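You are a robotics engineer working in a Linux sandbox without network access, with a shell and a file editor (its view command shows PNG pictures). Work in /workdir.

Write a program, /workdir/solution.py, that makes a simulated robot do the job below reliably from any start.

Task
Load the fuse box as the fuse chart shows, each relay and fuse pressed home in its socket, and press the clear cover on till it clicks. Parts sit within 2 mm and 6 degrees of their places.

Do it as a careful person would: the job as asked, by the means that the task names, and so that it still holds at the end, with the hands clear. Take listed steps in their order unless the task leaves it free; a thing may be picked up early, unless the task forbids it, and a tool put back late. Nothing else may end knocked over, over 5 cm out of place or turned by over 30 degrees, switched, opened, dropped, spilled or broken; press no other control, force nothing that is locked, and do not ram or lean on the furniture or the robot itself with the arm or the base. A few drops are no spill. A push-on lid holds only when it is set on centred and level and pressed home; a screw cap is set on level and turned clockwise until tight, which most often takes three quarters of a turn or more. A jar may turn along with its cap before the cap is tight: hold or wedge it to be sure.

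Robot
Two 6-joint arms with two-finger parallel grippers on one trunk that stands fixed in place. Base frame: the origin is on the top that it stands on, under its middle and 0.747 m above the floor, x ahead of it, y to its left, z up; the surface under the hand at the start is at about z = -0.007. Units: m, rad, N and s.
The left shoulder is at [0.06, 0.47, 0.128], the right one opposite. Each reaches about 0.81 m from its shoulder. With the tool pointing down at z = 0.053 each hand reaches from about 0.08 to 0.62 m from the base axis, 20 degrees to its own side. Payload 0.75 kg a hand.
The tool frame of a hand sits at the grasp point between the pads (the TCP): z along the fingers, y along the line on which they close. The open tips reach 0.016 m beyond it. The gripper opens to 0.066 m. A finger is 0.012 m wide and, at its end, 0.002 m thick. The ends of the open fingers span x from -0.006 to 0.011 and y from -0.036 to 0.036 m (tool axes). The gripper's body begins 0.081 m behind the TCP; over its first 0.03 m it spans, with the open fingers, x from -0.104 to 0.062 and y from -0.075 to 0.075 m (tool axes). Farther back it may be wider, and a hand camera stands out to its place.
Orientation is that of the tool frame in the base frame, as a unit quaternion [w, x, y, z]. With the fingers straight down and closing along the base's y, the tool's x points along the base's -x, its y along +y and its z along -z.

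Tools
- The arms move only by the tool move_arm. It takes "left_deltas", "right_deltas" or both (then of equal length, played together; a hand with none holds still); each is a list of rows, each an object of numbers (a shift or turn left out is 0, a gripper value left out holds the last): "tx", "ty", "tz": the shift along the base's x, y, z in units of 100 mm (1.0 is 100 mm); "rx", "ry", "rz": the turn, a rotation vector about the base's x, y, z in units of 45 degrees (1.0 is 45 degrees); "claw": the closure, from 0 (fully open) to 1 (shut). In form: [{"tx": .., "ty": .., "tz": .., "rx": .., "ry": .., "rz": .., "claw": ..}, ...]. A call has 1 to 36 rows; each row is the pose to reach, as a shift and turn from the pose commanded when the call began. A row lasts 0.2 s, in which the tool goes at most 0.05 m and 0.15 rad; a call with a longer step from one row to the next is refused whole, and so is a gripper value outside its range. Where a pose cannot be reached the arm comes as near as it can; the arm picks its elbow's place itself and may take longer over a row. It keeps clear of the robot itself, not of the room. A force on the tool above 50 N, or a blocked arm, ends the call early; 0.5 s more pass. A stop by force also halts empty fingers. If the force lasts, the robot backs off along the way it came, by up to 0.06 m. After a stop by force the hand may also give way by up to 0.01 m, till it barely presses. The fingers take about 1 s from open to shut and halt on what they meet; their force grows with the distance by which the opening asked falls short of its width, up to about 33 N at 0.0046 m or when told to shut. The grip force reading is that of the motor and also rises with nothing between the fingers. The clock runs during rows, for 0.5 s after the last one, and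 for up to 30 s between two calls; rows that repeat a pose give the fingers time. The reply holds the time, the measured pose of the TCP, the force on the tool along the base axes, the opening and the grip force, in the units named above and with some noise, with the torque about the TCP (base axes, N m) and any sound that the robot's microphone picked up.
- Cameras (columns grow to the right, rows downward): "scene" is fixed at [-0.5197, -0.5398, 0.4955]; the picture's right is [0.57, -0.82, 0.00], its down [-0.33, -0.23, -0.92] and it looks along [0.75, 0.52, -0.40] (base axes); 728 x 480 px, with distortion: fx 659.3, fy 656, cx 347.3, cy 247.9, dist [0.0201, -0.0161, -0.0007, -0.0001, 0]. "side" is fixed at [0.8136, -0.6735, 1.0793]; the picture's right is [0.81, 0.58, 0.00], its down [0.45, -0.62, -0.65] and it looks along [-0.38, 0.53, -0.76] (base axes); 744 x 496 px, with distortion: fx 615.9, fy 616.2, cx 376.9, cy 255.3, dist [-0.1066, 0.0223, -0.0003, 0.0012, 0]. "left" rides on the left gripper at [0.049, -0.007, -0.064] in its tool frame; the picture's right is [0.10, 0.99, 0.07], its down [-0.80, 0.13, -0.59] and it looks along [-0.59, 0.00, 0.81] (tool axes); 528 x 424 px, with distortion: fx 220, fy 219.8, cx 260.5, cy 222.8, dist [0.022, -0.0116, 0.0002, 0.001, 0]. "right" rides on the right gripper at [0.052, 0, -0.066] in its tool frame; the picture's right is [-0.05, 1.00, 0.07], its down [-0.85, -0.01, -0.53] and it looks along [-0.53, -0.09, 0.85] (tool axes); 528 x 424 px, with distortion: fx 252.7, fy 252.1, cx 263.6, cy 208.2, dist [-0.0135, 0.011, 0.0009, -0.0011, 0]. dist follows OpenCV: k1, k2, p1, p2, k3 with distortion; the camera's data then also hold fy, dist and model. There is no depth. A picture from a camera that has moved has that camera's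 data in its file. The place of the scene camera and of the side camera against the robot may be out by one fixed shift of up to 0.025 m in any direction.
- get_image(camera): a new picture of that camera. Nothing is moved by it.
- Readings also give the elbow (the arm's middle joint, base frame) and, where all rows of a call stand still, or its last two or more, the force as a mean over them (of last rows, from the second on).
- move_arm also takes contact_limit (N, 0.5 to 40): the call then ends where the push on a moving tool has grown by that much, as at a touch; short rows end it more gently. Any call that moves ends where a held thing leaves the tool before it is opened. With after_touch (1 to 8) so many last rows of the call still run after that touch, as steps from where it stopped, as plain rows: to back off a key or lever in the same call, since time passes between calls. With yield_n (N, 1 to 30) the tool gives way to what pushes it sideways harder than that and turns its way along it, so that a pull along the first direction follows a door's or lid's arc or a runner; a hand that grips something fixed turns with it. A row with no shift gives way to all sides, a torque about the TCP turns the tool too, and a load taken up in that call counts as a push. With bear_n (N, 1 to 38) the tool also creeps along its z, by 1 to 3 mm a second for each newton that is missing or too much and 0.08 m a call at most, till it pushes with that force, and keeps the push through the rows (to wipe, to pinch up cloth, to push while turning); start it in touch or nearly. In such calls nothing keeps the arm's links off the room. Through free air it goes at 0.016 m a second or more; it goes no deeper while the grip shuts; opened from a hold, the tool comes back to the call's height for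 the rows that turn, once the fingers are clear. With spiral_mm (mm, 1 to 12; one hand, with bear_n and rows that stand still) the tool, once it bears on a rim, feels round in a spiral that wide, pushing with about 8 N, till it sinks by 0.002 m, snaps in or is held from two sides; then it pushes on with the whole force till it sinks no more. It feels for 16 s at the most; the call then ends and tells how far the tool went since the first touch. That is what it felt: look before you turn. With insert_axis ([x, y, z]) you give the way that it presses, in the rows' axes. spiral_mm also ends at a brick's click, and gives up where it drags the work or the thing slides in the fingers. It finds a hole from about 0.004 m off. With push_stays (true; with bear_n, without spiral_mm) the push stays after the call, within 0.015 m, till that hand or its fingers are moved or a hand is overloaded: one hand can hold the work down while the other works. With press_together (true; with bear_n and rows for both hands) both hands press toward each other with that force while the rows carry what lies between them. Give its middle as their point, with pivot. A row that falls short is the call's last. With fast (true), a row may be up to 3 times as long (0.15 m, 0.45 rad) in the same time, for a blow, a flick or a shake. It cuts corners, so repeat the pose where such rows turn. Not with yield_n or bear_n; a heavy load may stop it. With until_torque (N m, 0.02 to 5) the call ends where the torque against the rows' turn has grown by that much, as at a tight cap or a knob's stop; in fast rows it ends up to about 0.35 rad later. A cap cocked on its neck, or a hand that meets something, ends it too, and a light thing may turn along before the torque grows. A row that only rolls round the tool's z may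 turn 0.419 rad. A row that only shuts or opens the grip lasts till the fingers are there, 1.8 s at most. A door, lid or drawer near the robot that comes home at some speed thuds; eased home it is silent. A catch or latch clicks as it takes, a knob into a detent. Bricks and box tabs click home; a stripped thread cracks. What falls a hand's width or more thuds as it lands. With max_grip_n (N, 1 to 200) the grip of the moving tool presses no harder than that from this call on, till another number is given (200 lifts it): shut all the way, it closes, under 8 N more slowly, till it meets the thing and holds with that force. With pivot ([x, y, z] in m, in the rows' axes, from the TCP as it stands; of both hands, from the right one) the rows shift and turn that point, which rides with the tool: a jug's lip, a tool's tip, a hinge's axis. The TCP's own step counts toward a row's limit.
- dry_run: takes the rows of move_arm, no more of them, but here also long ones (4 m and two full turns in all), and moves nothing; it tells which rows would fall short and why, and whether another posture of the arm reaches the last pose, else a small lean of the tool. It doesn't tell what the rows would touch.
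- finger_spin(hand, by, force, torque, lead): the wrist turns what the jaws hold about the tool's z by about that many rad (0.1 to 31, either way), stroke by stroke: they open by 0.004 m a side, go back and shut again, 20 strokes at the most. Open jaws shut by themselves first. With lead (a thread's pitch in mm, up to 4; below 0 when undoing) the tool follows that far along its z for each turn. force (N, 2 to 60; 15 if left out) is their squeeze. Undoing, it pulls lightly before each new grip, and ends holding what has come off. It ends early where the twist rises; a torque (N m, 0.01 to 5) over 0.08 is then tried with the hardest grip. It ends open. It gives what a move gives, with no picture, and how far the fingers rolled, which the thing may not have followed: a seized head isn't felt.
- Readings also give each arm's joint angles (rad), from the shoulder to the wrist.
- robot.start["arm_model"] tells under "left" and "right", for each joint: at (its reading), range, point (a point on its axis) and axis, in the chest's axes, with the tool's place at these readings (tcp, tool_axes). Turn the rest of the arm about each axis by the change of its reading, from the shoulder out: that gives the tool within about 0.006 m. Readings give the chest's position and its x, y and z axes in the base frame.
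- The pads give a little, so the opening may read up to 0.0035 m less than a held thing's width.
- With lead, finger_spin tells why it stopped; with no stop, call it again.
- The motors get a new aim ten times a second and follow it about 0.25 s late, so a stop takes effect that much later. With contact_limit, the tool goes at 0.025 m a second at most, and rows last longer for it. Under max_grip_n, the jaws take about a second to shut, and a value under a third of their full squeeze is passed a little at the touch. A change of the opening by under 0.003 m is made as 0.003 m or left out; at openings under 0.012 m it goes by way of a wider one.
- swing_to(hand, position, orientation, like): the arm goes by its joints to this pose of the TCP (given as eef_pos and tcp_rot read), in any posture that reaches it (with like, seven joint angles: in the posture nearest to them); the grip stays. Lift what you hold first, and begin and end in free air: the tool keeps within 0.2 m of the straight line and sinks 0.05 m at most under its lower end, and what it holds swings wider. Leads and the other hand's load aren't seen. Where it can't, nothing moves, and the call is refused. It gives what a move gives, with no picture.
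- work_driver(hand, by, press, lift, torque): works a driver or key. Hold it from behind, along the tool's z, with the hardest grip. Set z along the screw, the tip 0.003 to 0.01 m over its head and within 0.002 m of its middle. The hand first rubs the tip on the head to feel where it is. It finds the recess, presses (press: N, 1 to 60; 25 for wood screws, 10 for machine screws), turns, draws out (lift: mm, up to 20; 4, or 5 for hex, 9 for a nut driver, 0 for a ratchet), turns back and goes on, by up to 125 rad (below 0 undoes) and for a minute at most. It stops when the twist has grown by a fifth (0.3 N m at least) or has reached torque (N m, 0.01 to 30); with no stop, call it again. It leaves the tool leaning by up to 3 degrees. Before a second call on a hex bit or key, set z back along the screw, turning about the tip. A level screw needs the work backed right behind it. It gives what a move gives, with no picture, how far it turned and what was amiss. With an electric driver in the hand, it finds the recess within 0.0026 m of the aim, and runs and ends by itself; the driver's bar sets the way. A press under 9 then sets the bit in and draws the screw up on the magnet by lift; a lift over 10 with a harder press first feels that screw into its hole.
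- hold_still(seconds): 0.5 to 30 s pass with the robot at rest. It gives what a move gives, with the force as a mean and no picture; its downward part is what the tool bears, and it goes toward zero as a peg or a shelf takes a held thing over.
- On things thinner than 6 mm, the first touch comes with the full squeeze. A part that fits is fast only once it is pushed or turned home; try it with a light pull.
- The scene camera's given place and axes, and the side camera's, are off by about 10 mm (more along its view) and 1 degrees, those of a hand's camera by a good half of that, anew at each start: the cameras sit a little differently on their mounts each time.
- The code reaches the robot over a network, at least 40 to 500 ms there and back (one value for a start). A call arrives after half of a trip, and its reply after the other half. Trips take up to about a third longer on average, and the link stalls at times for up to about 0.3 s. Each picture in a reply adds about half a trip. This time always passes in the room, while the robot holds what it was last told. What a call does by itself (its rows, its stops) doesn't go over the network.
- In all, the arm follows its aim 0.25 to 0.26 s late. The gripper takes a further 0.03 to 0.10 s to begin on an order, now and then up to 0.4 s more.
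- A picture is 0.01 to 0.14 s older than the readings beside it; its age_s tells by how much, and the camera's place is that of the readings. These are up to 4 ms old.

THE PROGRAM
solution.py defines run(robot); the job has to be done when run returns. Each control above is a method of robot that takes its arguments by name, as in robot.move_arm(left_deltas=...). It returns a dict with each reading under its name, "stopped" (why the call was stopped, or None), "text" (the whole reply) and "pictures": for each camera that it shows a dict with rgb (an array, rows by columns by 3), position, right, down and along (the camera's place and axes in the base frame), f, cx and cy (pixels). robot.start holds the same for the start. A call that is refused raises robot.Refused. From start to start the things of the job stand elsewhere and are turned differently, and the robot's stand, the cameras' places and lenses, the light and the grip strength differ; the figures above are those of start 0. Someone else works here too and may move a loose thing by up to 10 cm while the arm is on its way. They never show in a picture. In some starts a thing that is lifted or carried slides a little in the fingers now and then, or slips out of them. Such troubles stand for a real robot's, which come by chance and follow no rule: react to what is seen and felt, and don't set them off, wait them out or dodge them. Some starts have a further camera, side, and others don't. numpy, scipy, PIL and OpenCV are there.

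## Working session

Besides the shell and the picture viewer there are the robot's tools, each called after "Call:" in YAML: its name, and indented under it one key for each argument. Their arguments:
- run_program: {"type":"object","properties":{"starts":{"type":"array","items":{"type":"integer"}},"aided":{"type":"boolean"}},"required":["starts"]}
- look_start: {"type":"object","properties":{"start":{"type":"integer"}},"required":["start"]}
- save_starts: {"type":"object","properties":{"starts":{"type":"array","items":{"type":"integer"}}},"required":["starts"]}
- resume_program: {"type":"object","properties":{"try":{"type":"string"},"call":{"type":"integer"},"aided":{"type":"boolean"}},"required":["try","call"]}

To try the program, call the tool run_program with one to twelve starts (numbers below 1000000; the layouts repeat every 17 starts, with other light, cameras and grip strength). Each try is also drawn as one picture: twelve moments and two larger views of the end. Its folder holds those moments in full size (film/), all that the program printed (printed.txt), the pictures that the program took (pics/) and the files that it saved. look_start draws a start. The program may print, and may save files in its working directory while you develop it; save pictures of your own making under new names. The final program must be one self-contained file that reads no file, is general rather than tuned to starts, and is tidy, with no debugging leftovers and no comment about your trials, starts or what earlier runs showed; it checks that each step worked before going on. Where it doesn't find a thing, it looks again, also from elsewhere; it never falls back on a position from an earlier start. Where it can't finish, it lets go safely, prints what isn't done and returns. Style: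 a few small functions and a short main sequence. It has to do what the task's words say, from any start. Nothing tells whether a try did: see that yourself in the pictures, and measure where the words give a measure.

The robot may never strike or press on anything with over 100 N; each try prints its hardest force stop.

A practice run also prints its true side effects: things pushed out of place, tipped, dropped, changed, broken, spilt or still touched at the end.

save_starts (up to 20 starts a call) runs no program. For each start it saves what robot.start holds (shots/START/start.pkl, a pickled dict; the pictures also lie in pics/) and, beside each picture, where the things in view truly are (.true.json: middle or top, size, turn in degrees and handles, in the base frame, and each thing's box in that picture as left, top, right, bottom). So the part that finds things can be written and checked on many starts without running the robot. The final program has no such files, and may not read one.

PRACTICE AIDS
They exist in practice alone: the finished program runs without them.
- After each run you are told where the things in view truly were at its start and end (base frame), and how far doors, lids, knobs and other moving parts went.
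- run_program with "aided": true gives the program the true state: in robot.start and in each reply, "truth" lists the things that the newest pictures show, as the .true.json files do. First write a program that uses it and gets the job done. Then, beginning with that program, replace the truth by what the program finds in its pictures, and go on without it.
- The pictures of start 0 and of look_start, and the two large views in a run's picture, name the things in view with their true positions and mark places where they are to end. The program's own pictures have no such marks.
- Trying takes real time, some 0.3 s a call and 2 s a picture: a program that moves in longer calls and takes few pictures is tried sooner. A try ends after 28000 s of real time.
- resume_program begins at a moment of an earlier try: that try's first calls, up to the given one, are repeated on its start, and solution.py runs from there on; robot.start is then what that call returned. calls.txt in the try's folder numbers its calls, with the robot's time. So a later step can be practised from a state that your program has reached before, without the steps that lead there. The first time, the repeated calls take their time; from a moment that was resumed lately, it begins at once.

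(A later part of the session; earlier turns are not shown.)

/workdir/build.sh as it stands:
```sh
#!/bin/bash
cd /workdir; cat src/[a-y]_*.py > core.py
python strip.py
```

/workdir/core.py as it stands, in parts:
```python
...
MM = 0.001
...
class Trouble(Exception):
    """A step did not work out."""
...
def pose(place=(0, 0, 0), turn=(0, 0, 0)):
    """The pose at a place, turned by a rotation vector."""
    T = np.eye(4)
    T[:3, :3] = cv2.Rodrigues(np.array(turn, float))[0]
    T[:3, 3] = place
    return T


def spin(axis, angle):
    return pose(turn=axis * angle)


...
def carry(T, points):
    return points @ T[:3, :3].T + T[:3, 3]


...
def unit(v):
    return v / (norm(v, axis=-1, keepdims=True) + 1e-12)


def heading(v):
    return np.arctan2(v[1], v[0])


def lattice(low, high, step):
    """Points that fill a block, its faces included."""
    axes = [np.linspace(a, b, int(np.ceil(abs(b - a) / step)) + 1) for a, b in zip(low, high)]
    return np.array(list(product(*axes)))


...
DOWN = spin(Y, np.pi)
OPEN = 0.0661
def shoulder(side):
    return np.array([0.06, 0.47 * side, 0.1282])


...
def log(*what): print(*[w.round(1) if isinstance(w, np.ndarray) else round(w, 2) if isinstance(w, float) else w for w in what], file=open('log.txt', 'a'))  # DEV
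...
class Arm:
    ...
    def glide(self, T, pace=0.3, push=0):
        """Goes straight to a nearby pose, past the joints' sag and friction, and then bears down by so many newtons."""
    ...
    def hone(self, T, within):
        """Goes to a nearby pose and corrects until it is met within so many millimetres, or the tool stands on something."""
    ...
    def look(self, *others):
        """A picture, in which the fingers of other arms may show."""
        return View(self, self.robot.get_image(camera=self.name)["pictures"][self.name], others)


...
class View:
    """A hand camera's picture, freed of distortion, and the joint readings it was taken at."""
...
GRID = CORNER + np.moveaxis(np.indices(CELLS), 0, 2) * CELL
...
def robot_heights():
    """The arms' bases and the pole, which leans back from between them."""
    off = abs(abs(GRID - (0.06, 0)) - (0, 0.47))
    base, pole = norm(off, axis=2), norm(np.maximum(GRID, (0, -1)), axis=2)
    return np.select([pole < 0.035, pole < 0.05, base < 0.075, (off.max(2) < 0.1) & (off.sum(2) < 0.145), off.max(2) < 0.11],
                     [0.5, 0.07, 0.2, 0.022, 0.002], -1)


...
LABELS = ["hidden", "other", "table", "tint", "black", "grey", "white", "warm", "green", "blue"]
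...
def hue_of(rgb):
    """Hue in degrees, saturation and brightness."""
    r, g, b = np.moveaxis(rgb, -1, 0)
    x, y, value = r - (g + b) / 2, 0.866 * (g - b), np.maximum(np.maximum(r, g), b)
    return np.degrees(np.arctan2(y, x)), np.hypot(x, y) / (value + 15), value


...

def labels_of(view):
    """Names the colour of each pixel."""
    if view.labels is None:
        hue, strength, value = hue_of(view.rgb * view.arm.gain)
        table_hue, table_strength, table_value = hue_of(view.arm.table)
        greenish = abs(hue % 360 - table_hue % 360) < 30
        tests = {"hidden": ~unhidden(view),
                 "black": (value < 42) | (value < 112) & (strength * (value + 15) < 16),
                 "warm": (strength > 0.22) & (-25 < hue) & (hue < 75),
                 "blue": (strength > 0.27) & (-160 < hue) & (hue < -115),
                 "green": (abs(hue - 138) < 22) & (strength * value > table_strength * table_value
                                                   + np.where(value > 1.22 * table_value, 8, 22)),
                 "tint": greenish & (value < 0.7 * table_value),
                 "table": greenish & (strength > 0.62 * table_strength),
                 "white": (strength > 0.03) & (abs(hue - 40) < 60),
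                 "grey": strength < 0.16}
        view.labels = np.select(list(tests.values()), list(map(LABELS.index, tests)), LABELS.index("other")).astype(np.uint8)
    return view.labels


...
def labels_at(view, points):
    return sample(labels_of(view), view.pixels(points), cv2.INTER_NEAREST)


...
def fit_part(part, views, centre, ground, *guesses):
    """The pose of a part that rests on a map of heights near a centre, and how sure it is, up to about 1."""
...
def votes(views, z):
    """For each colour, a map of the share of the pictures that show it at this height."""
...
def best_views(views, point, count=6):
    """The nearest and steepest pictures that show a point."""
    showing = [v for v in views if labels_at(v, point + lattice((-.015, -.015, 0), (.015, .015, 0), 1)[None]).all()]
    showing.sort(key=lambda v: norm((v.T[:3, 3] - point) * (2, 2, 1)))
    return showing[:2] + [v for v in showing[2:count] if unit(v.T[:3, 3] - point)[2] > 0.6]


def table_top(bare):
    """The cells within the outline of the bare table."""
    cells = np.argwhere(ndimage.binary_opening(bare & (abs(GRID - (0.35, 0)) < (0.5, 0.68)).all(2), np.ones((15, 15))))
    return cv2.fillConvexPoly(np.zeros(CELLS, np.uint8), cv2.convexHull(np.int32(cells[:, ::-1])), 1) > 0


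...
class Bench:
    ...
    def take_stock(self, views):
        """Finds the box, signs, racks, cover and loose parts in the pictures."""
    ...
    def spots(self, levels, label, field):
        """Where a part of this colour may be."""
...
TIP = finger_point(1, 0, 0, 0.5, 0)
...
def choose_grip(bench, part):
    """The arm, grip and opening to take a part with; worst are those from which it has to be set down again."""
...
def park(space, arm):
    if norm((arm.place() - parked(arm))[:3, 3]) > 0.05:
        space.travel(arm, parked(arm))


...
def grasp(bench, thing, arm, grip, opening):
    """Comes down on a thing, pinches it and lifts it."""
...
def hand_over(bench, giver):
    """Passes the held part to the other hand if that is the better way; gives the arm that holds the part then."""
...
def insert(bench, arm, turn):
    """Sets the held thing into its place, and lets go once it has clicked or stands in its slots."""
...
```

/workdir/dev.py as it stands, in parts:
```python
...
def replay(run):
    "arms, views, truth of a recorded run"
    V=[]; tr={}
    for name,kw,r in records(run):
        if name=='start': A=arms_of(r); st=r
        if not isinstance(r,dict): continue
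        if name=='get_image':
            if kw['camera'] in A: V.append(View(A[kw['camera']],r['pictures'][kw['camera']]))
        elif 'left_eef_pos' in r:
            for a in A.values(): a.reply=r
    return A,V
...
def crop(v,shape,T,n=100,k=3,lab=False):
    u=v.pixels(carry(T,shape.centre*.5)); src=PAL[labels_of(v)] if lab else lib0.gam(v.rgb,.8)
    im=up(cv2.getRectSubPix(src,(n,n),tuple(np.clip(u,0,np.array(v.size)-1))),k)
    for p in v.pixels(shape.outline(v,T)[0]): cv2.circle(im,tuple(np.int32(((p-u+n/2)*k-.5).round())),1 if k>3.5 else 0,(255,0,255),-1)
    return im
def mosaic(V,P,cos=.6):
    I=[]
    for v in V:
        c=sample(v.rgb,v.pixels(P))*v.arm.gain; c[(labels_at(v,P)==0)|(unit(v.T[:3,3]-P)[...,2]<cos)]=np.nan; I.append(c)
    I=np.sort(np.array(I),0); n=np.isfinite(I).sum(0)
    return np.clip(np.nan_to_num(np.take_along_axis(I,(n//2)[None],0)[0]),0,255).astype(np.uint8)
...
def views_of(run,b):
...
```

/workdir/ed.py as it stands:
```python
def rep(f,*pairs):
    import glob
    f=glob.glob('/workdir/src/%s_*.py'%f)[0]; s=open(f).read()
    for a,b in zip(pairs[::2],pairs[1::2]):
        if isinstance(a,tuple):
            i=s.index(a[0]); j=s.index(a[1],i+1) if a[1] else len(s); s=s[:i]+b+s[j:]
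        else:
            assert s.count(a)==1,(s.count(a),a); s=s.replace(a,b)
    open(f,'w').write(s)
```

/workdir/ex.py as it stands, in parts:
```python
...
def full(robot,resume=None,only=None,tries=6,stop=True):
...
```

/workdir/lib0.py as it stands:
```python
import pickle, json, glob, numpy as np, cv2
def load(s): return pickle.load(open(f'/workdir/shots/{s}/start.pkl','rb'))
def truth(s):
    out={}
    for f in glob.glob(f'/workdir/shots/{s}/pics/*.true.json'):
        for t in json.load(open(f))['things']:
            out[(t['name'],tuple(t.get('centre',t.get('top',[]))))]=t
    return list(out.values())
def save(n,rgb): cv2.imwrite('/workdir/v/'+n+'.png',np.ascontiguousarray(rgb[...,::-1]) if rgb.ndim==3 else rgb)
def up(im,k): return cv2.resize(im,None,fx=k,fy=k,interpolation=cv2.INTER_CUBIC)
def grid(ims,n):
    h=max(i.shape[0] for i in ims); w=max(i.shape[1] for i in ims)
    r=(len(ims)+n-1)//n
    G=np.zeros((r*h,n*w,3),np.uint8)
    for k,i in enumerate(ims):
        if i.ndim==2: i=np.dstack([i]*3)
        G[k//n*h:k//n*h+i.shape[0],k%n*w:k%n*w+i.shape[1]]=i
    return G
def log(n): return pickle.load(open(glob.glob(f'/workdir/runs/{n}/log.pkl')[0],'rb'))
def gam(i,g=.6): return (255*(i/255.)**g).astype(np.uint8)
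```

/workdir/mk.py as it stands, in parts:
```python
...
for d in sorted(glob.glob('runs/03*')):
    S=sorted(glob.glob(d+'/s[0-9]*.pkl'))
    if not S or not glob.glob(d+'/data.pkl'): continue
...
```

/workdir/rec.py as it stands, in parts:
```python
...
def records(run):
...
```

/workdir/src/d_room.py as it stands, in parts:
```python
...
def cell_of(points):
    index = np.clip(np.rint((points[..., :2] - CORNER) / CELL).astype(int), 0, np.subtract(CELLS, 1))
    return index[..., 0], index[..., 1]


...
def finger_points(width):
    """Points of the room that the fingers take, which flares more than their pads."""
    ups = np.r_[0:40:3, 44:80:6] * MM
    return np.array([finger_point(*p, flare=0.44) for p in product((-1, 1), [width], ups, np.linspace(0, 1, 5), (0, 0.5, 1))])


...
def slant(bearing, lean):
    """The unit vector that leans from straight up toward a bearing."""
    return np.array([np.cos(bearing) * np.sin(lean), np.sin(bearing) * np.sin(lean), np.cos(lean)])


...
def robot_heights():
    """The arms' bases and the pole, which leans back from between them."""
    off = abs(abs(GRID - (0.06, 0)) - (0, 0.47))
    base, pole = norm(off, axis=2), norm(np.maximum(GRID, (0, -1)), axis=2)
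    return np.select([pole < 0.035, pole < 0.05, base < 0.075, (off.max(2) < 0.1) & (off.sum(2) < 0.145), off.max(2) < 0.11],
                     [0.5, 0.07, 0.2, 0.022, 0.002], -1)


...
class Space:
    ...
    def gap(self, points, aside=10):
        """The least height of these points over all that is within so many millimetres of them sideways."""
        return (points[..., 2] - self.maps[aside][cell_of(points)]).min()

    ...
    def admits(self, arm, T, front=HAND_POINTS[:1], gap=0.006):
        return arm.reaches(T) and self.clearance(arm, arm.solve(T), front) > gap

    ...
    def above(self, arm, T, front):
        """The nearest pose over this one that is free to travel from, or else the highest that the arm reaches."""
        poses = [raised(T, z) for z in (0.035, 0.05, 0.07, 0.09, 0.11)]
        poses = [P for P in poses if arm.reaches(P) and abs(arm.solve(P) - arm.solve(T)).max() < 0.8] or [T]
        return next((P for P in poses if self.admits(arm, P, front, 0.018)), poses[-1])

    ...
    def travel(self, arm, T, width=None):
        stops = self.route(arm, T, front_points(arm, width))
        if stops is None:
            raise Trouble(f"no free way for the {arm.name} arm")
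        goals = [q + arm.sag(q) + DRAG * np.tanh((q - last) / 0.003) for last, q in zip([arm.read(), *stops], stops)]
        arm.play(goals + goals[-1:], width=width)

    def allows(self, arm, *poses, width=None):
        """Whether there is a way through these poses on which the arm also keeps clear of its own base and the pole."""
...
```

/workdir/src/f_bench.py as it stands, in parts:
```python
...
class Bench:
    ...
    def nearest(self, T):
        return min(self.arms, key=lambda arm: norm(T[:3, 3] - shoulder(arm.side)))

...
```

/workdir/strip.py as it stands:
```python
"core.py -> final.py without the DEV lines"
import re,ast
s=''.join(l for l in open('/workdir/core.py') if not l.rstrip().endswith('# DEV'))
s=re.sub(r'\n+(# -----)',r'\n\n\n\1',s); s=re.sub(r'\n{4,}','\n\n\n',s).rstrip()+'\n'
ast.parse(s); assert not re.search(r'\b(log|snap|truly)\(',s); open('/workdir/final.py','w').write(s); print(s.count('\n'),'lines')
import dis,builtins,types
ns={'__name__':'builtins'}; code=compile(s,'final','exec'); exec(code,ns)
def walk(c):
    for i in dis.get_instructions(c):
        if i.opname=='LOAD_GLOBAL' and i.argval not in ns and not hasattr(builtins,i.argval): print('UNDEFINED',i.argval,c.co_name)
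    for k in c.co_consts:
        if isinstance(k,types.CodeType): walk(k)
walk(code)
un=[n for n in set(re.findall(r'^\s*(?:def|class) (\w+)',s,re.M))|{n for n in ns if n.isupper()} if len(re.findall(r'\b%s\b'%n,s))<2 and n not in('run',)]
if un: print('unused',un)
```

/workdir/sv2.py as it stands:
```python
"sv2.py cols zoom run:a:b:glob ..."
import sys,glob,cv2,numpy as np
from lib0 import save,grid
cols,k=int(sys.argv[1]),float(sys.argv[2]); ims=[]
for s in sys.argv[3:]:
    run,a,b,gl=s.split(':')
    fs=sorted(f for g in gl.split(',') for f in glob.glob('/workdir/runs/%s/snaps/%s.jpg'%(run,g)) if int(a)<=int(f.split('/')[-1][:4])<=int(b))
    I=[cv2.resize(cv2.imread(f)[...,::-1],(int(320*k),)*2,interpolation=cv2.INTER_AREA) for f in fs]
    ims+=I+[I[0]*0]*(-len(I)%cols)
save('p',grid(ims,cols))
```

View /workdir/v/p.png

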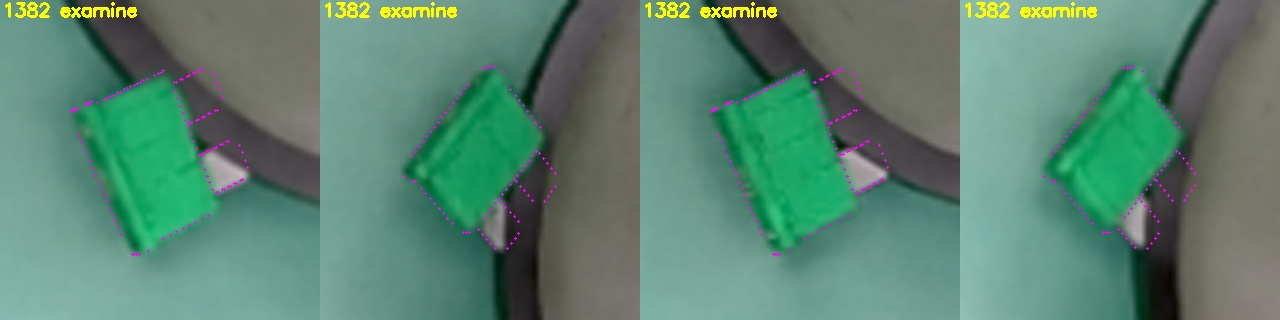

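```bash
cd /workdir && export OMP_NUM_THREADS=1 && sed -i 's/pole < 0.05,/pole < 0.055,/' src/d_room.py && cat > a.py <<'E'
from ed import rep
rep('d','''SLANTS = [Z] +''','''def leaned(way):
    """The least turn from straight up to a way."""
    return spin(unit(np.cross(Z, way)), np.arccos(way[2]))


SLANTS = [Z] +''',
('''            T = (pose(target + way * distance * farther''','''            if self.admits(arm, T, finger_points(OPEN)'''),
'''            T = (pose(target + way * distance * farther) @ leaned(way) @ spin(Z, heading(target - shoulder(arm.side)) + roll + more)
                 @ DOWN @ spin(Y, 0.19) @ pose(-arm.mount[:3, 3]))
''')
rep('g','''    raise Trouble(f"the {part.name} cannot be gripped where it lies")
''','''    return None


def choose_sweep(bench, part):
    """The arm and the tool's poses that push a part into the open with the shut fingertips."""
    space, centre, fingers = bench.space(part), carry(part.T, part.centre), finger_points(0)
    room = ndimage.distance_transform_edt(space.maps[0] < centre[2]) * bench.bare
    ways = sorted((slant(a, np.pi / 2) for a in np.arange(0, 6.2, 0.2)), key=lambda way: -room[cell_of(centre + 0.04 * way)])
    leans = sorted(SLANTS, key=lambda lean: -room[cell_of(centre + 0.06 * lean)])
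    for way, lean, roll, arm in product(ways, leans, np.arange(4) * np.pi / 2, bench.arms):
        turn = leaned(lean) @ spin(Z, heading(lean) + roll) @ DOWN @ pose(-TIP)
        poses = [pose(centre + way * s) @ turn for s in np.linspace(-0.6 * part.size[0] - 0.01, 0.03, 7)]
        if (all(space.gap(carry(T, fingers), 2) > -2 * MM for T in poses) and all(space.admits(arm, T) for T in poses)
                and space.allows(arm, space.above(arm, poses[0], fingers), *poses, width=0)):
            return arm, poses[0], poses[-1]
    raise Trouble(f"the {part.name} cannot be got at where it lies")
''',
"to take a part with; worst are","to take a part with, or None; worst are",
"    for cost, arm, grip, opening in sorted(options, key=lambda option: option[0]):\n        T, fingers","    for cost, arm, grip, opening in sorted((option for option in options if option[0] < 22), key=lambda option: option[0]):\n        T, fingers")
rep('h','''def let_go(''','''def sweep(bench, arm, start, end):
    space, bench.stale = bench.space(), True
    log('  sweep', arm.name, start[:3, 2:].T * 1e3, end[:3, 3] * 1e3)  # DEV
    park(space, arm.other)
    space.travel(arm, space.above(arm, start, finger_points(0)), 0)
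    arm.hone(start, (2, 2, 1))
    arm.glide(end, 0.1)
    arm.glide(space.above(arm, end, finger_points(0)))


def let_go(''',
'''    arm, grip, opening = choose_grip(bench, part)
    grasp(bench, part, arm, grip, opening)
    arm = hand_over(bench, arm)
''','''    choice = choose_grip(bench, part)
    if choice is None:
        return sweep(bench, *choose_sweep(bench, part))
    grasp(bench, part, *choice)
    arm = hand_over(bench, choice[0])
''')
E
python a.py && ./build.sh; cat > solution.py <<'E'
import sys; sys.path.insert(0,'/workdir')
from ex import *
import ex
def run(robot):
    old=ex.attach
    def att(*a):
        b,r=old(*a); b.stale=True; return b,r
    ex.attach=att
    full(robot,resume='/workdir/runs/032_start35/s1370.pkl',tries=6,stop=True)
E
```

```text
1794 lines
```

Call:
resume_program:
  try: "032_start35"
  call: 1370
  aided: true

```text
start 35: the program ran to its end; ended at 2083 s after 349 calls; force stops 0; side effects: none; picture: runs/035_start35/film.png
truly, at the start (base frame, m): fuse box middle [0.269, -0.03, 0.017], turned -81.0 degrees; power relay middle [0.187, 0.103, 0.007], turned -59.0 degrees; micro relay middle [0.441, 0.146, 0.004], turned -162.0 degrees; power relay middle [0.227, 0.342, 0.007], turned -135.0 degrees; micro relay middle [0.348, 0.209, 0.013], turned 120.0 degrees; power relay middle [0.454, 0.009, 0.007], turned 43.0 degrees; large blade fuse middle [0.317, 0.334, 0.01], turned -30.0 degrees; large blade fuse middle [0.221, 0.184, 0.01], turned -81.0 degrees; large blade fuse middle [0.186, 0.249, 0.005], turned -99.0 degrees; large blade fuse middle [0.317, 0.132, 0.01], turned 128.0 degrees; large blade fuse middle [0.414, 0.247, 0.001], turned 26.0 degrees; small blade fuse middle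 [0.077, -0.335, -0.001], turned -101.0 degrees; small blade fuse middle [0.24, -0.357, 0.009], turned 2.0 degrees; small blade fuse middle [0.313, -0.272, -0.001], turned 9.0 degrees; small blade fuse middle [0.37, -0.054, -0.001], turned -162.0 degrees; small blade fuse middle [0.261, -0.191, -0.001], turned -51.0 degrees
truly, at the end (base frame, m): fuse box middle [0.268, -0.03, 0.017], turned -81.0 degrees; micro relay middle [0.314, -0.06, 0.045], turned -81.0 degrees; power relay middle [0.32, -0.096, 0.046], turned -81.0 degrees; power relay middle [0.297, 0.048, 0.046], turned -81.0 degrees; large blade fuse middle [0.256, 0.042, 0.042], turned -81.0 degrees; large blade fuse middle [0.262, 0.006, 0.042], turned -81.0 degrees; large blade fuse middle [0.268, -0.03, 0.042], turned -81.0 degrees; large blade fuse middle [0.279, -0.102, 0.042], turned -81.0 degrees; small blade fuse middle [0.055, -0.018, -0.001], turned 41.0 degrees; small blade fuse middle [0.228, -0.021, 0.035], turned -81.0 degrees; small blade fuse middle [0.233, -0.05, 0.035], turned 99.0 degrees; small blade fuse middle [0.242, -0.11, 0.035], turned 99.0 degrees; fuse box cover middle [0.445, -0.349, 0.033], turned -74.0 degrees; fuse holder middle [0.227, -0.392, 0.005], turned -70.0 degrees; relay holder middle [0.275, 0.226, 0.008], turned -81.0 degrees; leaflet middle [0.604, 0.238, 0.139], turned -90.0 degrees
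Not done: green small fuse, cover
time 2082.5
```

```bash
cd /workdir && export OMP_NUM_THREADS=1 && grep -E "spare|again|exam" runs/035_start35/log.txt | cut -c1-200 | head; cat > a.py <<'E'
from dev import *
import glob
b=pickle.load(open('runs/032_start35/s1370.pkl','rb')); V=views_of('035_start35',b); print(len(V)); p=b.parts[11]; c=carry(p.T,p.centre)
for k in range(0,48,24):
    W=V[k:k+24]; b.rounds=1; core.log=lambda *a:0
    field=(robot_heights()<.04)
    levels = {z: votes(W, z) for z in b.table + np.array([4, 13, 22, 33, 46]) * MM}
    print([round(float(ndimage.uniform_filter(l['green'],4)[cell_of(c)]),2) for l in levels.values()])
    for s in b.spots(levels,'green',field):
        if norm(s-c)<.05:
            near=best_views(W,s); print(s,len(near),fit_part(p,near,s,b.ground)[1])
    near=best_views(W,c); print(fit_part(p,near,c,b.ground)[1])
    if k==0: save('p',grid([crop(v,p,p.T,60,5) for v in near],6))
E
python a.py
```

```text
  again
  spare []
  again
  spare []
  again
  spare []
  again
  spare []
  again
  spare []
144
[0.84, 0.56, 0.21, 0.0, 0.02]
0.3179134923042661
[0.62, 0.36, 0.05, 0.0, 0.0]
0.16792360175736143
```

View /workdir/v/p.png

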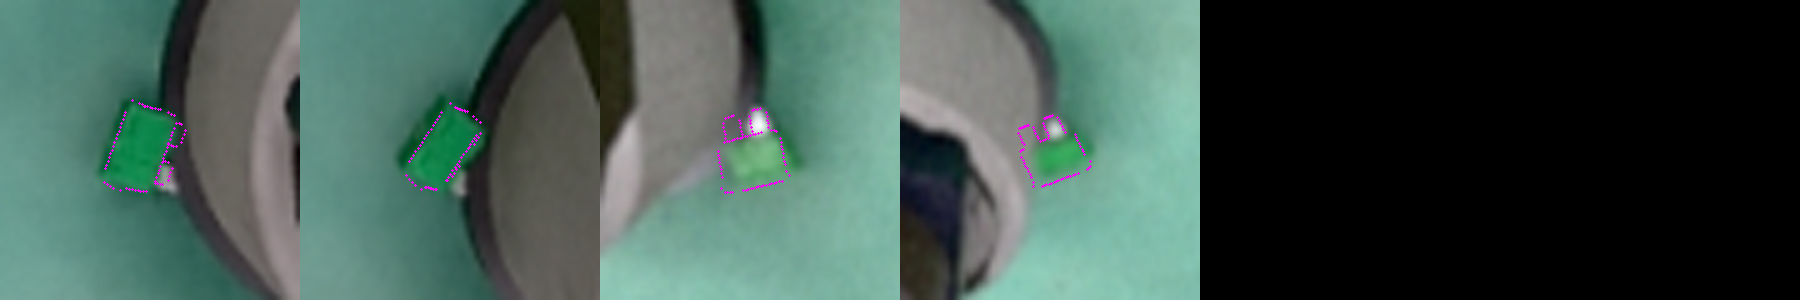

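```bash
cd /workdir && export OMP_NUM_THREADS=1 && cat > a.py <<'E'
from dev import *
import glob
b=pickle.load(open('runs/032_start35/s1370.pkl','rb')); V=views_of('035_start35',b); p=b.parts[11]; c=carry(p.T,p.centre)
W=V[:24]; core.log=lambda *a:0
old=core.fit_part
def f(part,near,s,*a):
    r=old(part,near,s,*a); print(s,len(near),round(r[1],2)); return r
core.fit_part=f
b.take_stock(W); print(p.T,b.doubted,[a.table for a in b.arms],[hue_of(a.table) for a in b.arms])
fl=votes(W,b.table+.004); im=mosaic(W,np.dstack([GRID,GRID[...,0]*0+b.table])); m=table_top(b.bare); im[m^ndimage.binary_erosion(m,iterations=2)]=(255,0,255)
g=np.uint8(np.dstack([fl['green'],fl['table'],fl['tint']])*255)
cv2.imwrite('v/p.png',np.hstack([im[::-1,::-1],g[::-1,::-1]])[...,::-1])
E
python a.py
```

```text
[ 0.016   0.15   -0.0002] 2 -0.41
[0.402  0.428  0.0088] 2 -0.44
[0.224  0.472  0.0178] 1 -0.22
[ 0.35    0.458  -0.0002] 1 -0.21
[0.02   0.17   0.0418] 1 -0.53
[ 0.298   0.504  -0.0002] 3 -0.28
[ 0.054   0.232  -0.0002] 1 -0.37
[ 0.392   0.52   -0.0002] 1 0.08
[ 0.36    0.428  -0.0002] 2 -0.24
[0.124  0.194  0.0288] 4 -0.63
[ 0.38    0.48   -0.0002] 2 -0.11
[0.38   0.248  0.0418] 1 -0.69
[0.444  0.462  0.0288] 3 -0.59
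[0.028  0.134  0.0178] 2 -0.54
None [] [array([ 85.5903, 151.1942, 126.9128], dtype=float32), array([ 87.218 , 157.626 , 137.3864], dtype=float32)] [(np.float32(158.52963), np.float32(0.3456788), np.float32(151.19424)), (np.float32(163.78928), np.float32(0.36370158), np.float32(157.62602))]
```

View /workdir/v/p.png

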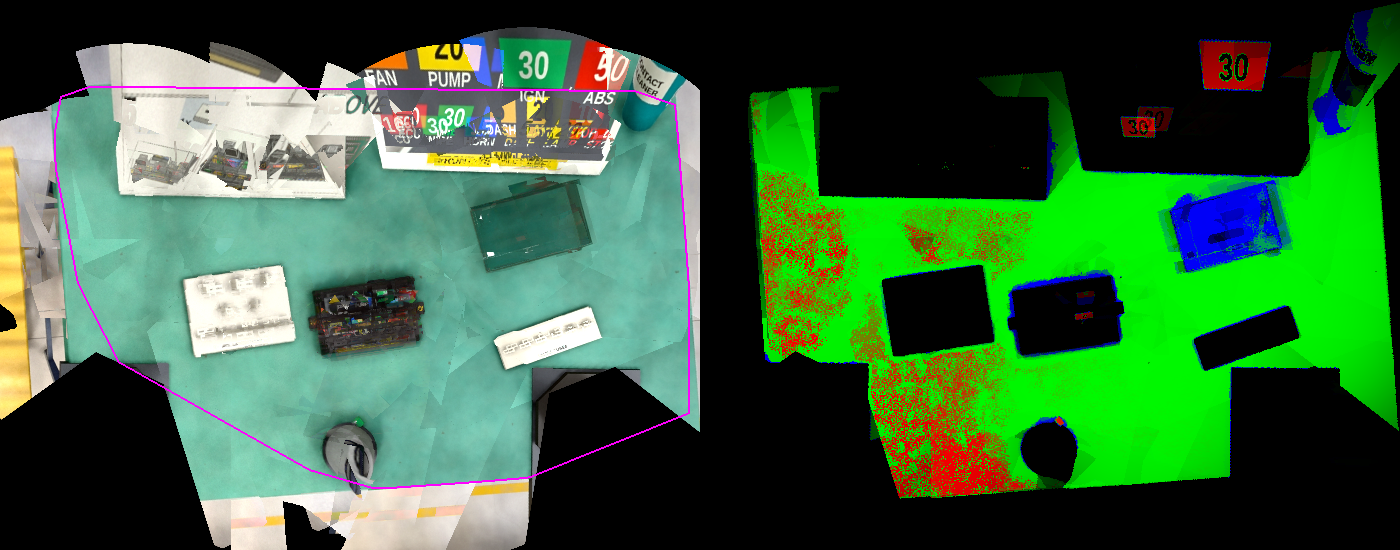

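```bash
cd /workdir && export OMP_NUM_THREADS=1 && cp core.py /tmp/core_old.py && cat > a.py <<'E'
from ed import rep
rep('e','''        greenish = abs(hue % 360 - table_hue % 360) < 30
''','''        greenish, chroma = abs(hue % 360 - table_hue % 360) < 30, strength * value
        # Green plastic has to stand out from the table as it is lit in this picture.
        usual_chroma = max(table_strength * table_value, np.percentile(chroma * greenish, 78))
        bright = value > 1.2 * max(table_value, np.percentile(value * greenish * (strength > 0.15), 78))
''',
('''                 "green": (abs''','''                 "tint":'''),'''                 "green": (abs(hue - 138) < 22) & (chroma > usual_chroma + np.where(bright, 8, 22)),
''')
E
python a.py && ./build.sh; cat > b.py <<'E'
from dev import *
import glob,importlib.util
sp=importlib.util.spec_from_file_location('old','/tmp/core_old.py'); old=importlib.util.module_from_spec(sp); sys.modules['old']=old; sp.loader.exec_module(old)
def view(d,A):
    v=View.__new__(View); v.__dict__.update(d); v.rgb=cv2.imdecode(d['rgb'],1); v.arm=A[d['hand']]; v.labels=None; return v
G=LABELS.index('green')
def both(v,f):
    o=[]
    for m in (old,core): v.labels=None; m.labels_of(v); o.append(f(v))
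    return o
for d in sorted(glob.glob('runs/03[012]*')):
    S=sorted(glob.glob(d+'/s[0-9]*.pkl'),key=lambda f:int(f.split('/s')[-1][:-4]))
    if not S: continue
    b=pickle.load(open(S[0],'rb')); A={a.name:a for a in b.arms}; V=[]
    for n,(name,kw,r) in enumerate(records(d[5:])):
        if n>b.calls: break
        if not isinstance(r,dict): continue
        if name=='get_image': V.append(View(A[kw['camera']],r['pictures'][kw['camera']]))
        elif 'left_eef_pos' in r:
            for a in A.values(): a.reply=r
    P=lattice((0,-.5,b.table),(.45,.5,b.table),.01)[None]
    false=np.array([both(v,lambda v:np.sum(labels_at(v,P)==G)) for v in V]); out=[]
    for p in b.parts:
        if p.colour=='green' and p.T is not None:
            Q=carry(p.T,p.centre+lattice(-p.size/3,p.size/3,.002))[None]
            out.append((np.mean([both(v,lambda v:np.mean(labels_at(v,Q)==G)) for v in best_views(V,p.T[:3,3])],0)*100).astype(int))
    print(d[5:],'false',false.sum(0),'true',*out)
E
python b.py
```

```text
1796 lines
030_start18 false [184 147] true [99 99] [96 96]
030_start19 false [111 109] true [99 98] [100 100]
030_start20 false [71 72] true [77 78] [98 98]
030_start24 false [585 548] true [96 96] [98 98]
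030_start25 false [868 450] true [99 99] [97 96]
030_start40 false [252 246] true [99 99] [100 100]
031_start26 false [69 64] true [96 95] [99 99]
031_start27 false [273 108] true [97 97] [99 99]
031_start28 false [294  24] true [99 99] [91 91]
031_start31 false [202 185] true [99 99] [96 96]
031_start32 false [150 142] true [97 97] [99 99]
031_start33 false [156 137] true [99 99] [89 90]
032_start35 false [430 343] true [98 98] [99 99]
```

```bash
cd /workdir && export OMP_NUM_THREADS=1 && cat > a.py <<'E'
from ed import rep
rep('f','''        evidence = ndimage.gaussian_filter(evidence, 2)
''','''        evidence = ndimage.gaussian_filter(evidence, 2) - ndimage.uniform_filter(evidence, 45)
''')
E
python a.py; ./build.sh; cat > a.py <<'E'
from dev import *
b=pickle.load(open('runs/032_start35/s1370.pkl','rb')); V=views_of('035_start35',b); p=b.parts[11]; core.log=lambda *a:0; I=[]
for k in (0,24,48):
    W=V[k:k+24]; b.take_stock(W); print(None if p.T is None else (p.T[:3,3],p.sure))
    fl=votes(W,b.table+.004); I.append(np.uint8(np.dstack([fl['green'],fl['table'],fl['tint']])*255)[::-1,::-1])
cv2.imwrite('v/p.png',np.hstack(I)[::2,::2,::-1])
E
python a.py
```

```text
1796 lines
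(array([ 0.0531, -0.0155, -0.0016]), np.float64(0.32432666598172816))
None
(array([ 0.0566, -0.021 ,  0.0042]), np.float64(0.2414256587307663))
```

View /workdir/v/p.png

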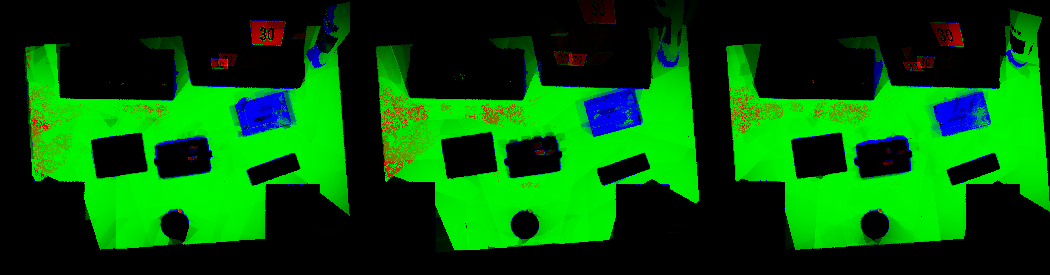

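```bash
cd /workdir && export OMP_NUM_THREADS=1 && cat > c.py <<'E'
from ed import rep
rep('e',('''        # Green plastic has''','''        tests = {'''),'''        # Green plastic has to stand out from the table as it is lit around it.
        usual_chroma = np.maximum(surroundings(chroma * greenish), table_strength * table_value)
        bright = value > 1.2 * np.maximum(surroundings(value * greenish * (strength > 0.15)), table_value)
''','''def labels_of(''','''def surroundings(image):
    return cv2.resize(ndimage.percentile_filter(image[::12, ::12], 65, 19), image.shape[::-1])


def labels_of(''')
E
python c.py; ./build.sh; python a.py; python b.py
```

```text
1800 lines
(array([ 0.0532, -0.0156, -0.0016]), np.float64(0.32103554201090523))
(array([ 0.0531, -0.0164,  0.001 ]), np.float64(0.17318767671252613))
(array([ 0.0564, -0.0212,  0.0043]), np.float64(0.26574323374929637))
030_start18 false [184 148] true [99 99] [96 96]
030_start19 false [111 107] true [99 99] [100  99]
030_start20 false [71 70] true [77 78] [98 97]
030_start24 false [585 279] true [96 96] [98 97]
030_start25 false [868 224] true [99 99] [97 97]
030_start40 false [252 240] true [99 99] [100 100]
031_start26 false [69 63] true [96 96] [99 99]
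031_start27 false [273 113] true [97 97] [99 99]
031_start28 false [294  33] true [99 99] [91 91]
031_start31 false [202 190] true [99 99] [96 96]
031_start32 false [150 145] true [97 97] [99 99]
031_start33 false [156 130] true [99 99] [89 89]
032_start35 false [430 171] true [98 98] [99 99]
```

View /workdir/v/p.png

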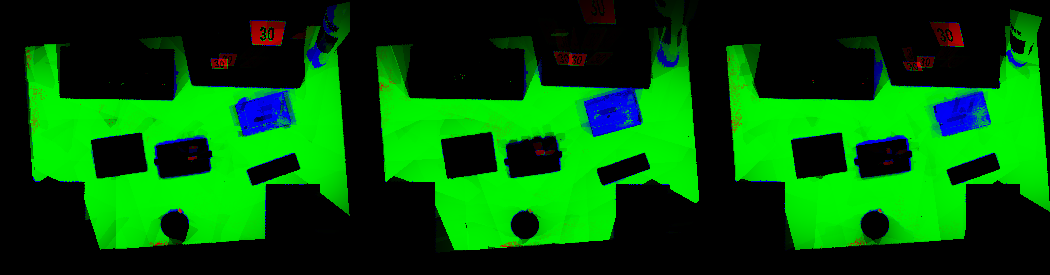

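Call:
resume_program:
  try: "032_start35"
  call: 1370
  aided: true

```text
start 35: the program ran to its end; ended at 1990 s after 251 calls; force stops 0; side effects: none; picture: runs/036_start35/film.png
truly, at the start (base frame, m): fuse box middle [0.269, -0.03, 0.017], turned -81.0 degrees; power relay middle [0.187, 0.103, 0.007], turned -59.0 degrees; micro relay middle [0.441, 0.146, 0.004], turned -162.0 degrees; power relay middle [0.227, 0.342, 0.007], turned -135.0 degrees; micro relay middle [0.348, 0.209, 0.013], turned 120.0 degrees; power relay middle [0.454, 0.009, 0.007], turned 43.0 degrees; large blade fuse middle [0.317, 0.334, 0.01], turned -30.0 degrees; large blade fuse middle [0.221, 0.184, 0.01], turned -81.0 degrees; large blade fuse middle [0.186, 0.249, 0.005], turned -99.0 degrees; large blade fuse middle [0.317, 0.132, 0.01], turned 128.0 degrees; large blade fuse middle [0.414, 0.247, 0.001], turned 26.0 degrees; small blade fuse middle [0.077, -0.335, -0.001], turned -101.0 degrees; small blade fuse middle [0.24, -0.357, 0.009], turned 2.0 degrees; small blade fuse middle [0.313, -0.272, -0.001], turned 9.0 degrees; small blade fuse middle [0.37, -0.054, -0.001], turned -162.0 degrees; small blade fuse middle [0.261, -0.191, -0.001], turned -51.0 degrees
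truly, at the end (base frame, m): fuse box middle [0.268, -0.03, 0.017], turned -81.0 degrees; micro relay middle [0.314, -0.06, 0.045], turned -81.0 degrees; power relay middle [0.32, -0.096, 0.046], turned -81.0 degrees; power relay middle [0.297, 0.048, 0.046], turned -81.0 degrees; large blade fuse middle [0.256, 0.042, 0.042], turned -81.0 degrees; large blade fuse middle [0.262, 0.006, 0.042], turned -81.0 degrees; large blade fuse middle [0.268, -0.03, 0.042], turned -81.0 degrees; large blade fuse middle [0.279, -0.102, 0.042], turned -81.0 degrees; small blade fuse middle [0.055, -0.018, -0.001], turned 41.0 degrees; small blade fuse middle [0.228, -0.021, 0.035], turned -81.0 degrees; small blade fuse middle [0.233, -0.05, 0.035], turned 99.0 degrees; small blade fuse middle [0.242, -0.11, 0.035], turned 99.0 degrees; fuse box cover middle [0.445, -0.349, 0.033], turned -74.0 degrees; fuse holder middle [0.227, -0.392, 0.005], turned -70.0 degrees; relay holder middle [0.275, 0.226, 0.008], turned -81.0 degrees; leaflet middle [0.604, 0.238, 0.139], turned -90.0 degrees
A step failed: the green small fuse is not where it was seen
A step failed: the green small fuse is not where it was seen
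Not done: green small fuse, cover
time 1989.6
```

```bash
cd /workdir && export OMP_NUM_THREADS=1 && grep -E "call|again|exam|sweep" runs/036_start35/log.txt | cut -c1-200 | head -30; python sv2.py 6 .9 036_start35:0:1990:'*'
```

```text
green small fuse 1719.7 call 1370
  again
green small fuse 1770.1 call 1426
  examine 0.58 [-0.4 -0.2  1.6] [ -0. 100.  -0.] z 1.15
  examine 0.58 [-0.1 -0.3  0.5] [ 6.9 87.6 47.7] z 2.94
  examine 0.37 [-0.4 -0.2  1.4] [ -0. 100.  -0.] z 1.03
green small fuse 1792.8 call 1438
  again
green small fuse 1849.8 call 1502
  again
green small fuse 1907.7 call 1558
  examine -0.03 [17.2 -0.9 -1.2] [18.7 71.1 67.8] z 42.06
green small fuse 1922.7 call 1562
  again
```

View /workdir/v/p.png

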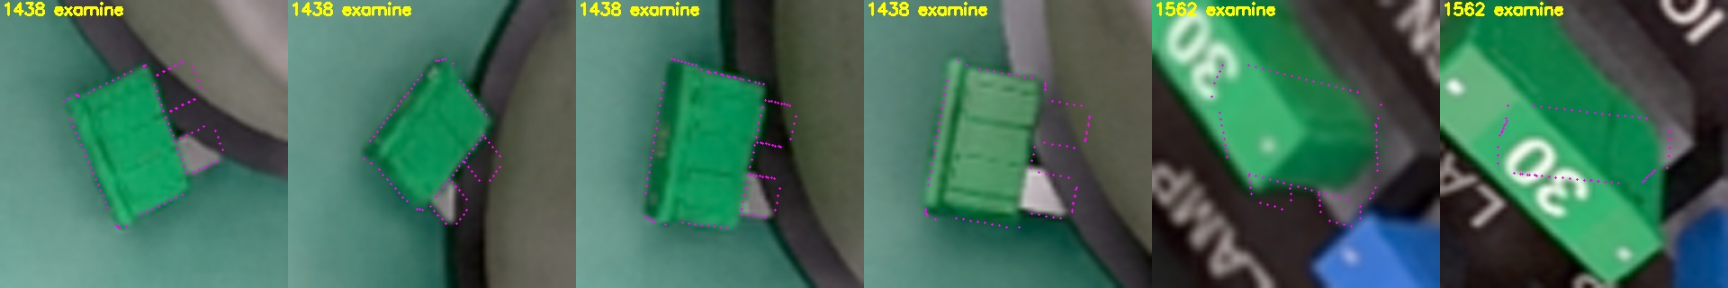

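```bash
cd /workdir && export OMP_NUM_THREADS=1 && cat > c.py <<'E'
from ed import rep
rep('h',"arm, space, centre, views = bench.nearest(part.T), bench.space(), carry(part.T, part.centre), []","arm, space, centre, views, fits = bench.nearest(part.T), bench.space(), carry(part.T, part.centre), [], []",
"""            T, sure = fit_part(part, views, centre, bench.ground, part.T)
            log(""","""            fits.append(fit_part(part, views, centre, bench.ground, part.T))
            T, sure = fits[-1]; log(""",
"""            if not 0.1 < sure < 0.65:
                break
""","""            if not 0.1 < fits[-1][1] < 0.65:
                break
    T, sure = fits[np.argmax([sure + 0.05 * more_views for more_views, (_, sure) in enumerate(fits)])]
""",
"bench.doubted.append((part.name, centre))","bench.doubted = [*bench.doubted[-3:], (part.name, centre)]")
rep('f',"(fit.sure - 0.2 * doubts - ((fit.tone","(min(fit.sure, 0.16 + (fit.sure - 0.16) / 4**doubts) - ((fit.tone")
E
python c.py; ./build.sh; grep -n "4\*\*doubts" -B4 -A3 src/f_bench.py
```

```text
1801 lines
227-                kept.append(fit)
228-        merit = np.full((len(loose), len(kept) + len(loose)), 0.15)
229-        for (i, part), (j, fit) in product(enumerate(loose), enumerate(kept)):
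230-            doubts = sum(name == part.name and norm(place - fit.centre) < 0.02 for name, place in self.doubted)
231:            merit[i, j] = (part.looks == fit.like.looks) * (min(fit.sure, 0.16 + (fit.sure - 0.16) / 4**doubts) - ((fit.tone - part.tone) / 35)**2)
232-        for part, j in zip(loose, linear_sum_assignment(-merit)[1]):
233-            part.T = kept[j].T if j < len(kept) else None
234-            if part.T is not None: part.sure, part.off = kept[j].sure, kept[j].tone - part.tone  # DEV
```

```bash
cd /workdir && export OMP_NUM_THREADS=1 && cat > c.py <<'E'
from ed import rep
rep('h',"bench.doubted = [*bench.doubted[-3:], (part.name, centre)]","bench.doubted.append((part.name, centre))")
rep('f',"min(fit.sure, 0.16 + (fit.sure - 0.16) / 4**doubts)","fit.sure * 0.6**doubts")
E
python c.py; ./build.sh
```

```text
1801 lines
```

Call:
resume_program:
  try: "032_start35"
  call: 1370
  aided: true

```text
start 35: the program ran to its end; ended at 1957 s after 225 calls; force stops 0; side effects: none; picture: runs/037_start35/film.png
truly, at the start (base frame, m): fuse box middle [0.269, -0.03, 0.017], turned -81.0 degrees; power relay middle [0.187, 0.103, 0.007], turned -59.0 degrees; micro relay middle [0.441, 0.146, 0.004], turned -162.0 degrees; power relay middle [0.227, 0.342, 0.007], turned -135.0 degrees; micro relay middle [0.348, 0.209, 0.013], turned 120.0 degrees; power relay middle [0.454, 0.009, 0.007], turned 43.0 degrees; large blade fuse middle [0.317, 0.334, 0.01], turned -30.0 degrees; large blade fuse middle [0.221, 0.184, 0.01], turned -81.0 degrees; large blade fuse middle [0.186, 0.249, 0.005], turned -99.0 degrees; large blade fuse middle [0.317, 0.132, 0.01], turned 128.0 degrees; large blade fuse middle [0.414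, 0.247, 0.001], turned 26.0 degrees; small blade fuse middle [0.077, -0.335, -0.001], turned -101.0 degrees; small blade fuse middle [0.24, -0.357, 0.009], turned 2.0 degrees; small blade fuse middle [0.313, -0.272, -0.001], turned 9.0 degrees; small blade fuse middle [0.37, -0.054, -0.001], turned -162.0 degrees; small blade fuse middle [0.261, -0.191, -0.001], turned -51.0 degrees
truly, at the end (base frame, m): fuse box middle [0.268, -0.03, 0.017], turned -81.0 degrees; micro relay middle [0.314, -0.06, 0.045], turned -81.0 degrees; power relay middle [0.32, -0.096, 0.046], turned -81.0 degrees; power relay middle [0.297, 0.048, 0.046], turned -81.0 degrees; large blade fuse middle [0.256, 0.042, 0.042], turned -81.0 degrees; large blade fuse middle [0.262, 0.006, 0.042], turned -81.0 degrees; large blade fuse middle [0.268, -0.03, 0.042], turned -81.0 degrees; large blade fuse middle [0.279, -0.102, 0.042], turned -81.0 degrees; small blade fuse middle [0.055, -0.018, -0.001], turned 41.0 degrees; small blade fuse middle [0.228, -0.021, 0.035], turned -81.0 degrees; small blade fuse middle [0.233, -0.05, 0.035], turned 99.0 degrees; small blade fuse middle [0.242, -0.11, 0.035], turned 99.0 degrees; fuse box cover middle [0.445, -0.349, 0.033], turned -74.0 degrees; fuse holder middle [0.227, -0.392, 0.005], turned -70.0 degrees; relay holder middle [0.275, 0.226, 0.008], turned -81.0 degrees; leaflet middle [0.604, 0.238, 0.139], turned -90.0 degrees
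A step failed: the green small fuse cannot be got at where it lies
A step failed: the green small fuse is not where it was seen
A step failed: the green small fuse is not where it was seen
Not done: green small fuse, cover
time 1956.5
```

```bash
cd /workdir && grep -E "call|again|exam|sweep|dry|STOP|grip|taken" runs/037_start35/log.txt | uniq -c | cut -c1-200 | head -30
```

```text
      1 green small fuse 1719.7 call 1370
      1   again
      1 green small fuse 1769.7 call 1426
      1   examine 0.61 [-0.1 -0.6  0.4] [ -0. 100.   0.] z 1.2
      1   examine 0.6 [-0.2 -0.7  0.2] [ -0. 100.  -0.] z 0.98
      1   examine 0.41 [-0.3 -0.6 -0. ] [ -0. 100.  -0.] z 0.79
     11 dry
      1 green small fuse 1791.9 call 1449
      1   examine 0.31 [ 4.9 -6.   1. ] [  0.3 -11.1  99.4] z 7.81
      1   examine 0.32 [0.  0.2 0.1] [  0. 100.   0.] z 1.12
      1   examine 0.23 [ 5.4 -6.6  0.8] [-21.2 -18.1  96.1] z 7.46
      1 green small fuse 1808.8 call 1461
      1   again
      1 green small fuse 1866.9 call 1525
      1   again
      1 green small fuse 1926.2 call 1581
      1   examine 0.31 [ 7.2 -4.5 12.4] [ 26.4 -10.3 -95.9] z 7.38
      1   examine 0.33 [-1.1 -1.5 -1.2] [-0.1 86.1 50.9] z 2.44
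      1   examine 0.26 [ 4.6 -7.8 -0.1] [-12.7 -19.6  97.2] z 6.25
```

```bash
cd /workdir && export OMP_NUM_THREADS=1 && cat > a.py <<'E'
from dev import *
b=pickle.load(open('runs/032_start35/s1370.pkl','rb')); V=views_of('037_start35',b); p=b.parts[11]; I=[]
for v in V:
    if 56<v.n<92: print(v.n,v.arm.name,v.q.round(2),v.T[:3,3].round(3)); I.append(crop(v,p,p.T,80,3))
save('p',grid(I,8))
E
python a.py
```

```text
59 right [1.42 0.37 1.67 0.2  1.01 0.87] [ 0.054 -0.044  0.136]
62 right [ 1.3   0.78  0.99  0.45  1.69 -0.4 ] [ 0.144 -0.023  0.149]
65 right [ 1.3   0.37  1.76  0.58  0.88 -0.13] [ 0.092 -0.079  0.119]
68 right [1.42 1.   0.68 0.23 1.93 0.42] [0.081 0.018 0.131]
82 right [1.42 1.01 0.67 0.23 1.94 0.42] [0.081 0.018 0.129]
85 right [1.33 0.52 1.5  0.42 1.17 0.09] [ 0.095 -0.05   0.129]
88 right [1.43 0.17 2.05 0.33 0.5  0.7 ] [ 0.045 -0.087  0.122]
91 right [1.42 1.03 0.64 0.23 1.95 0.43] [0.081 0.021 0.126]
```

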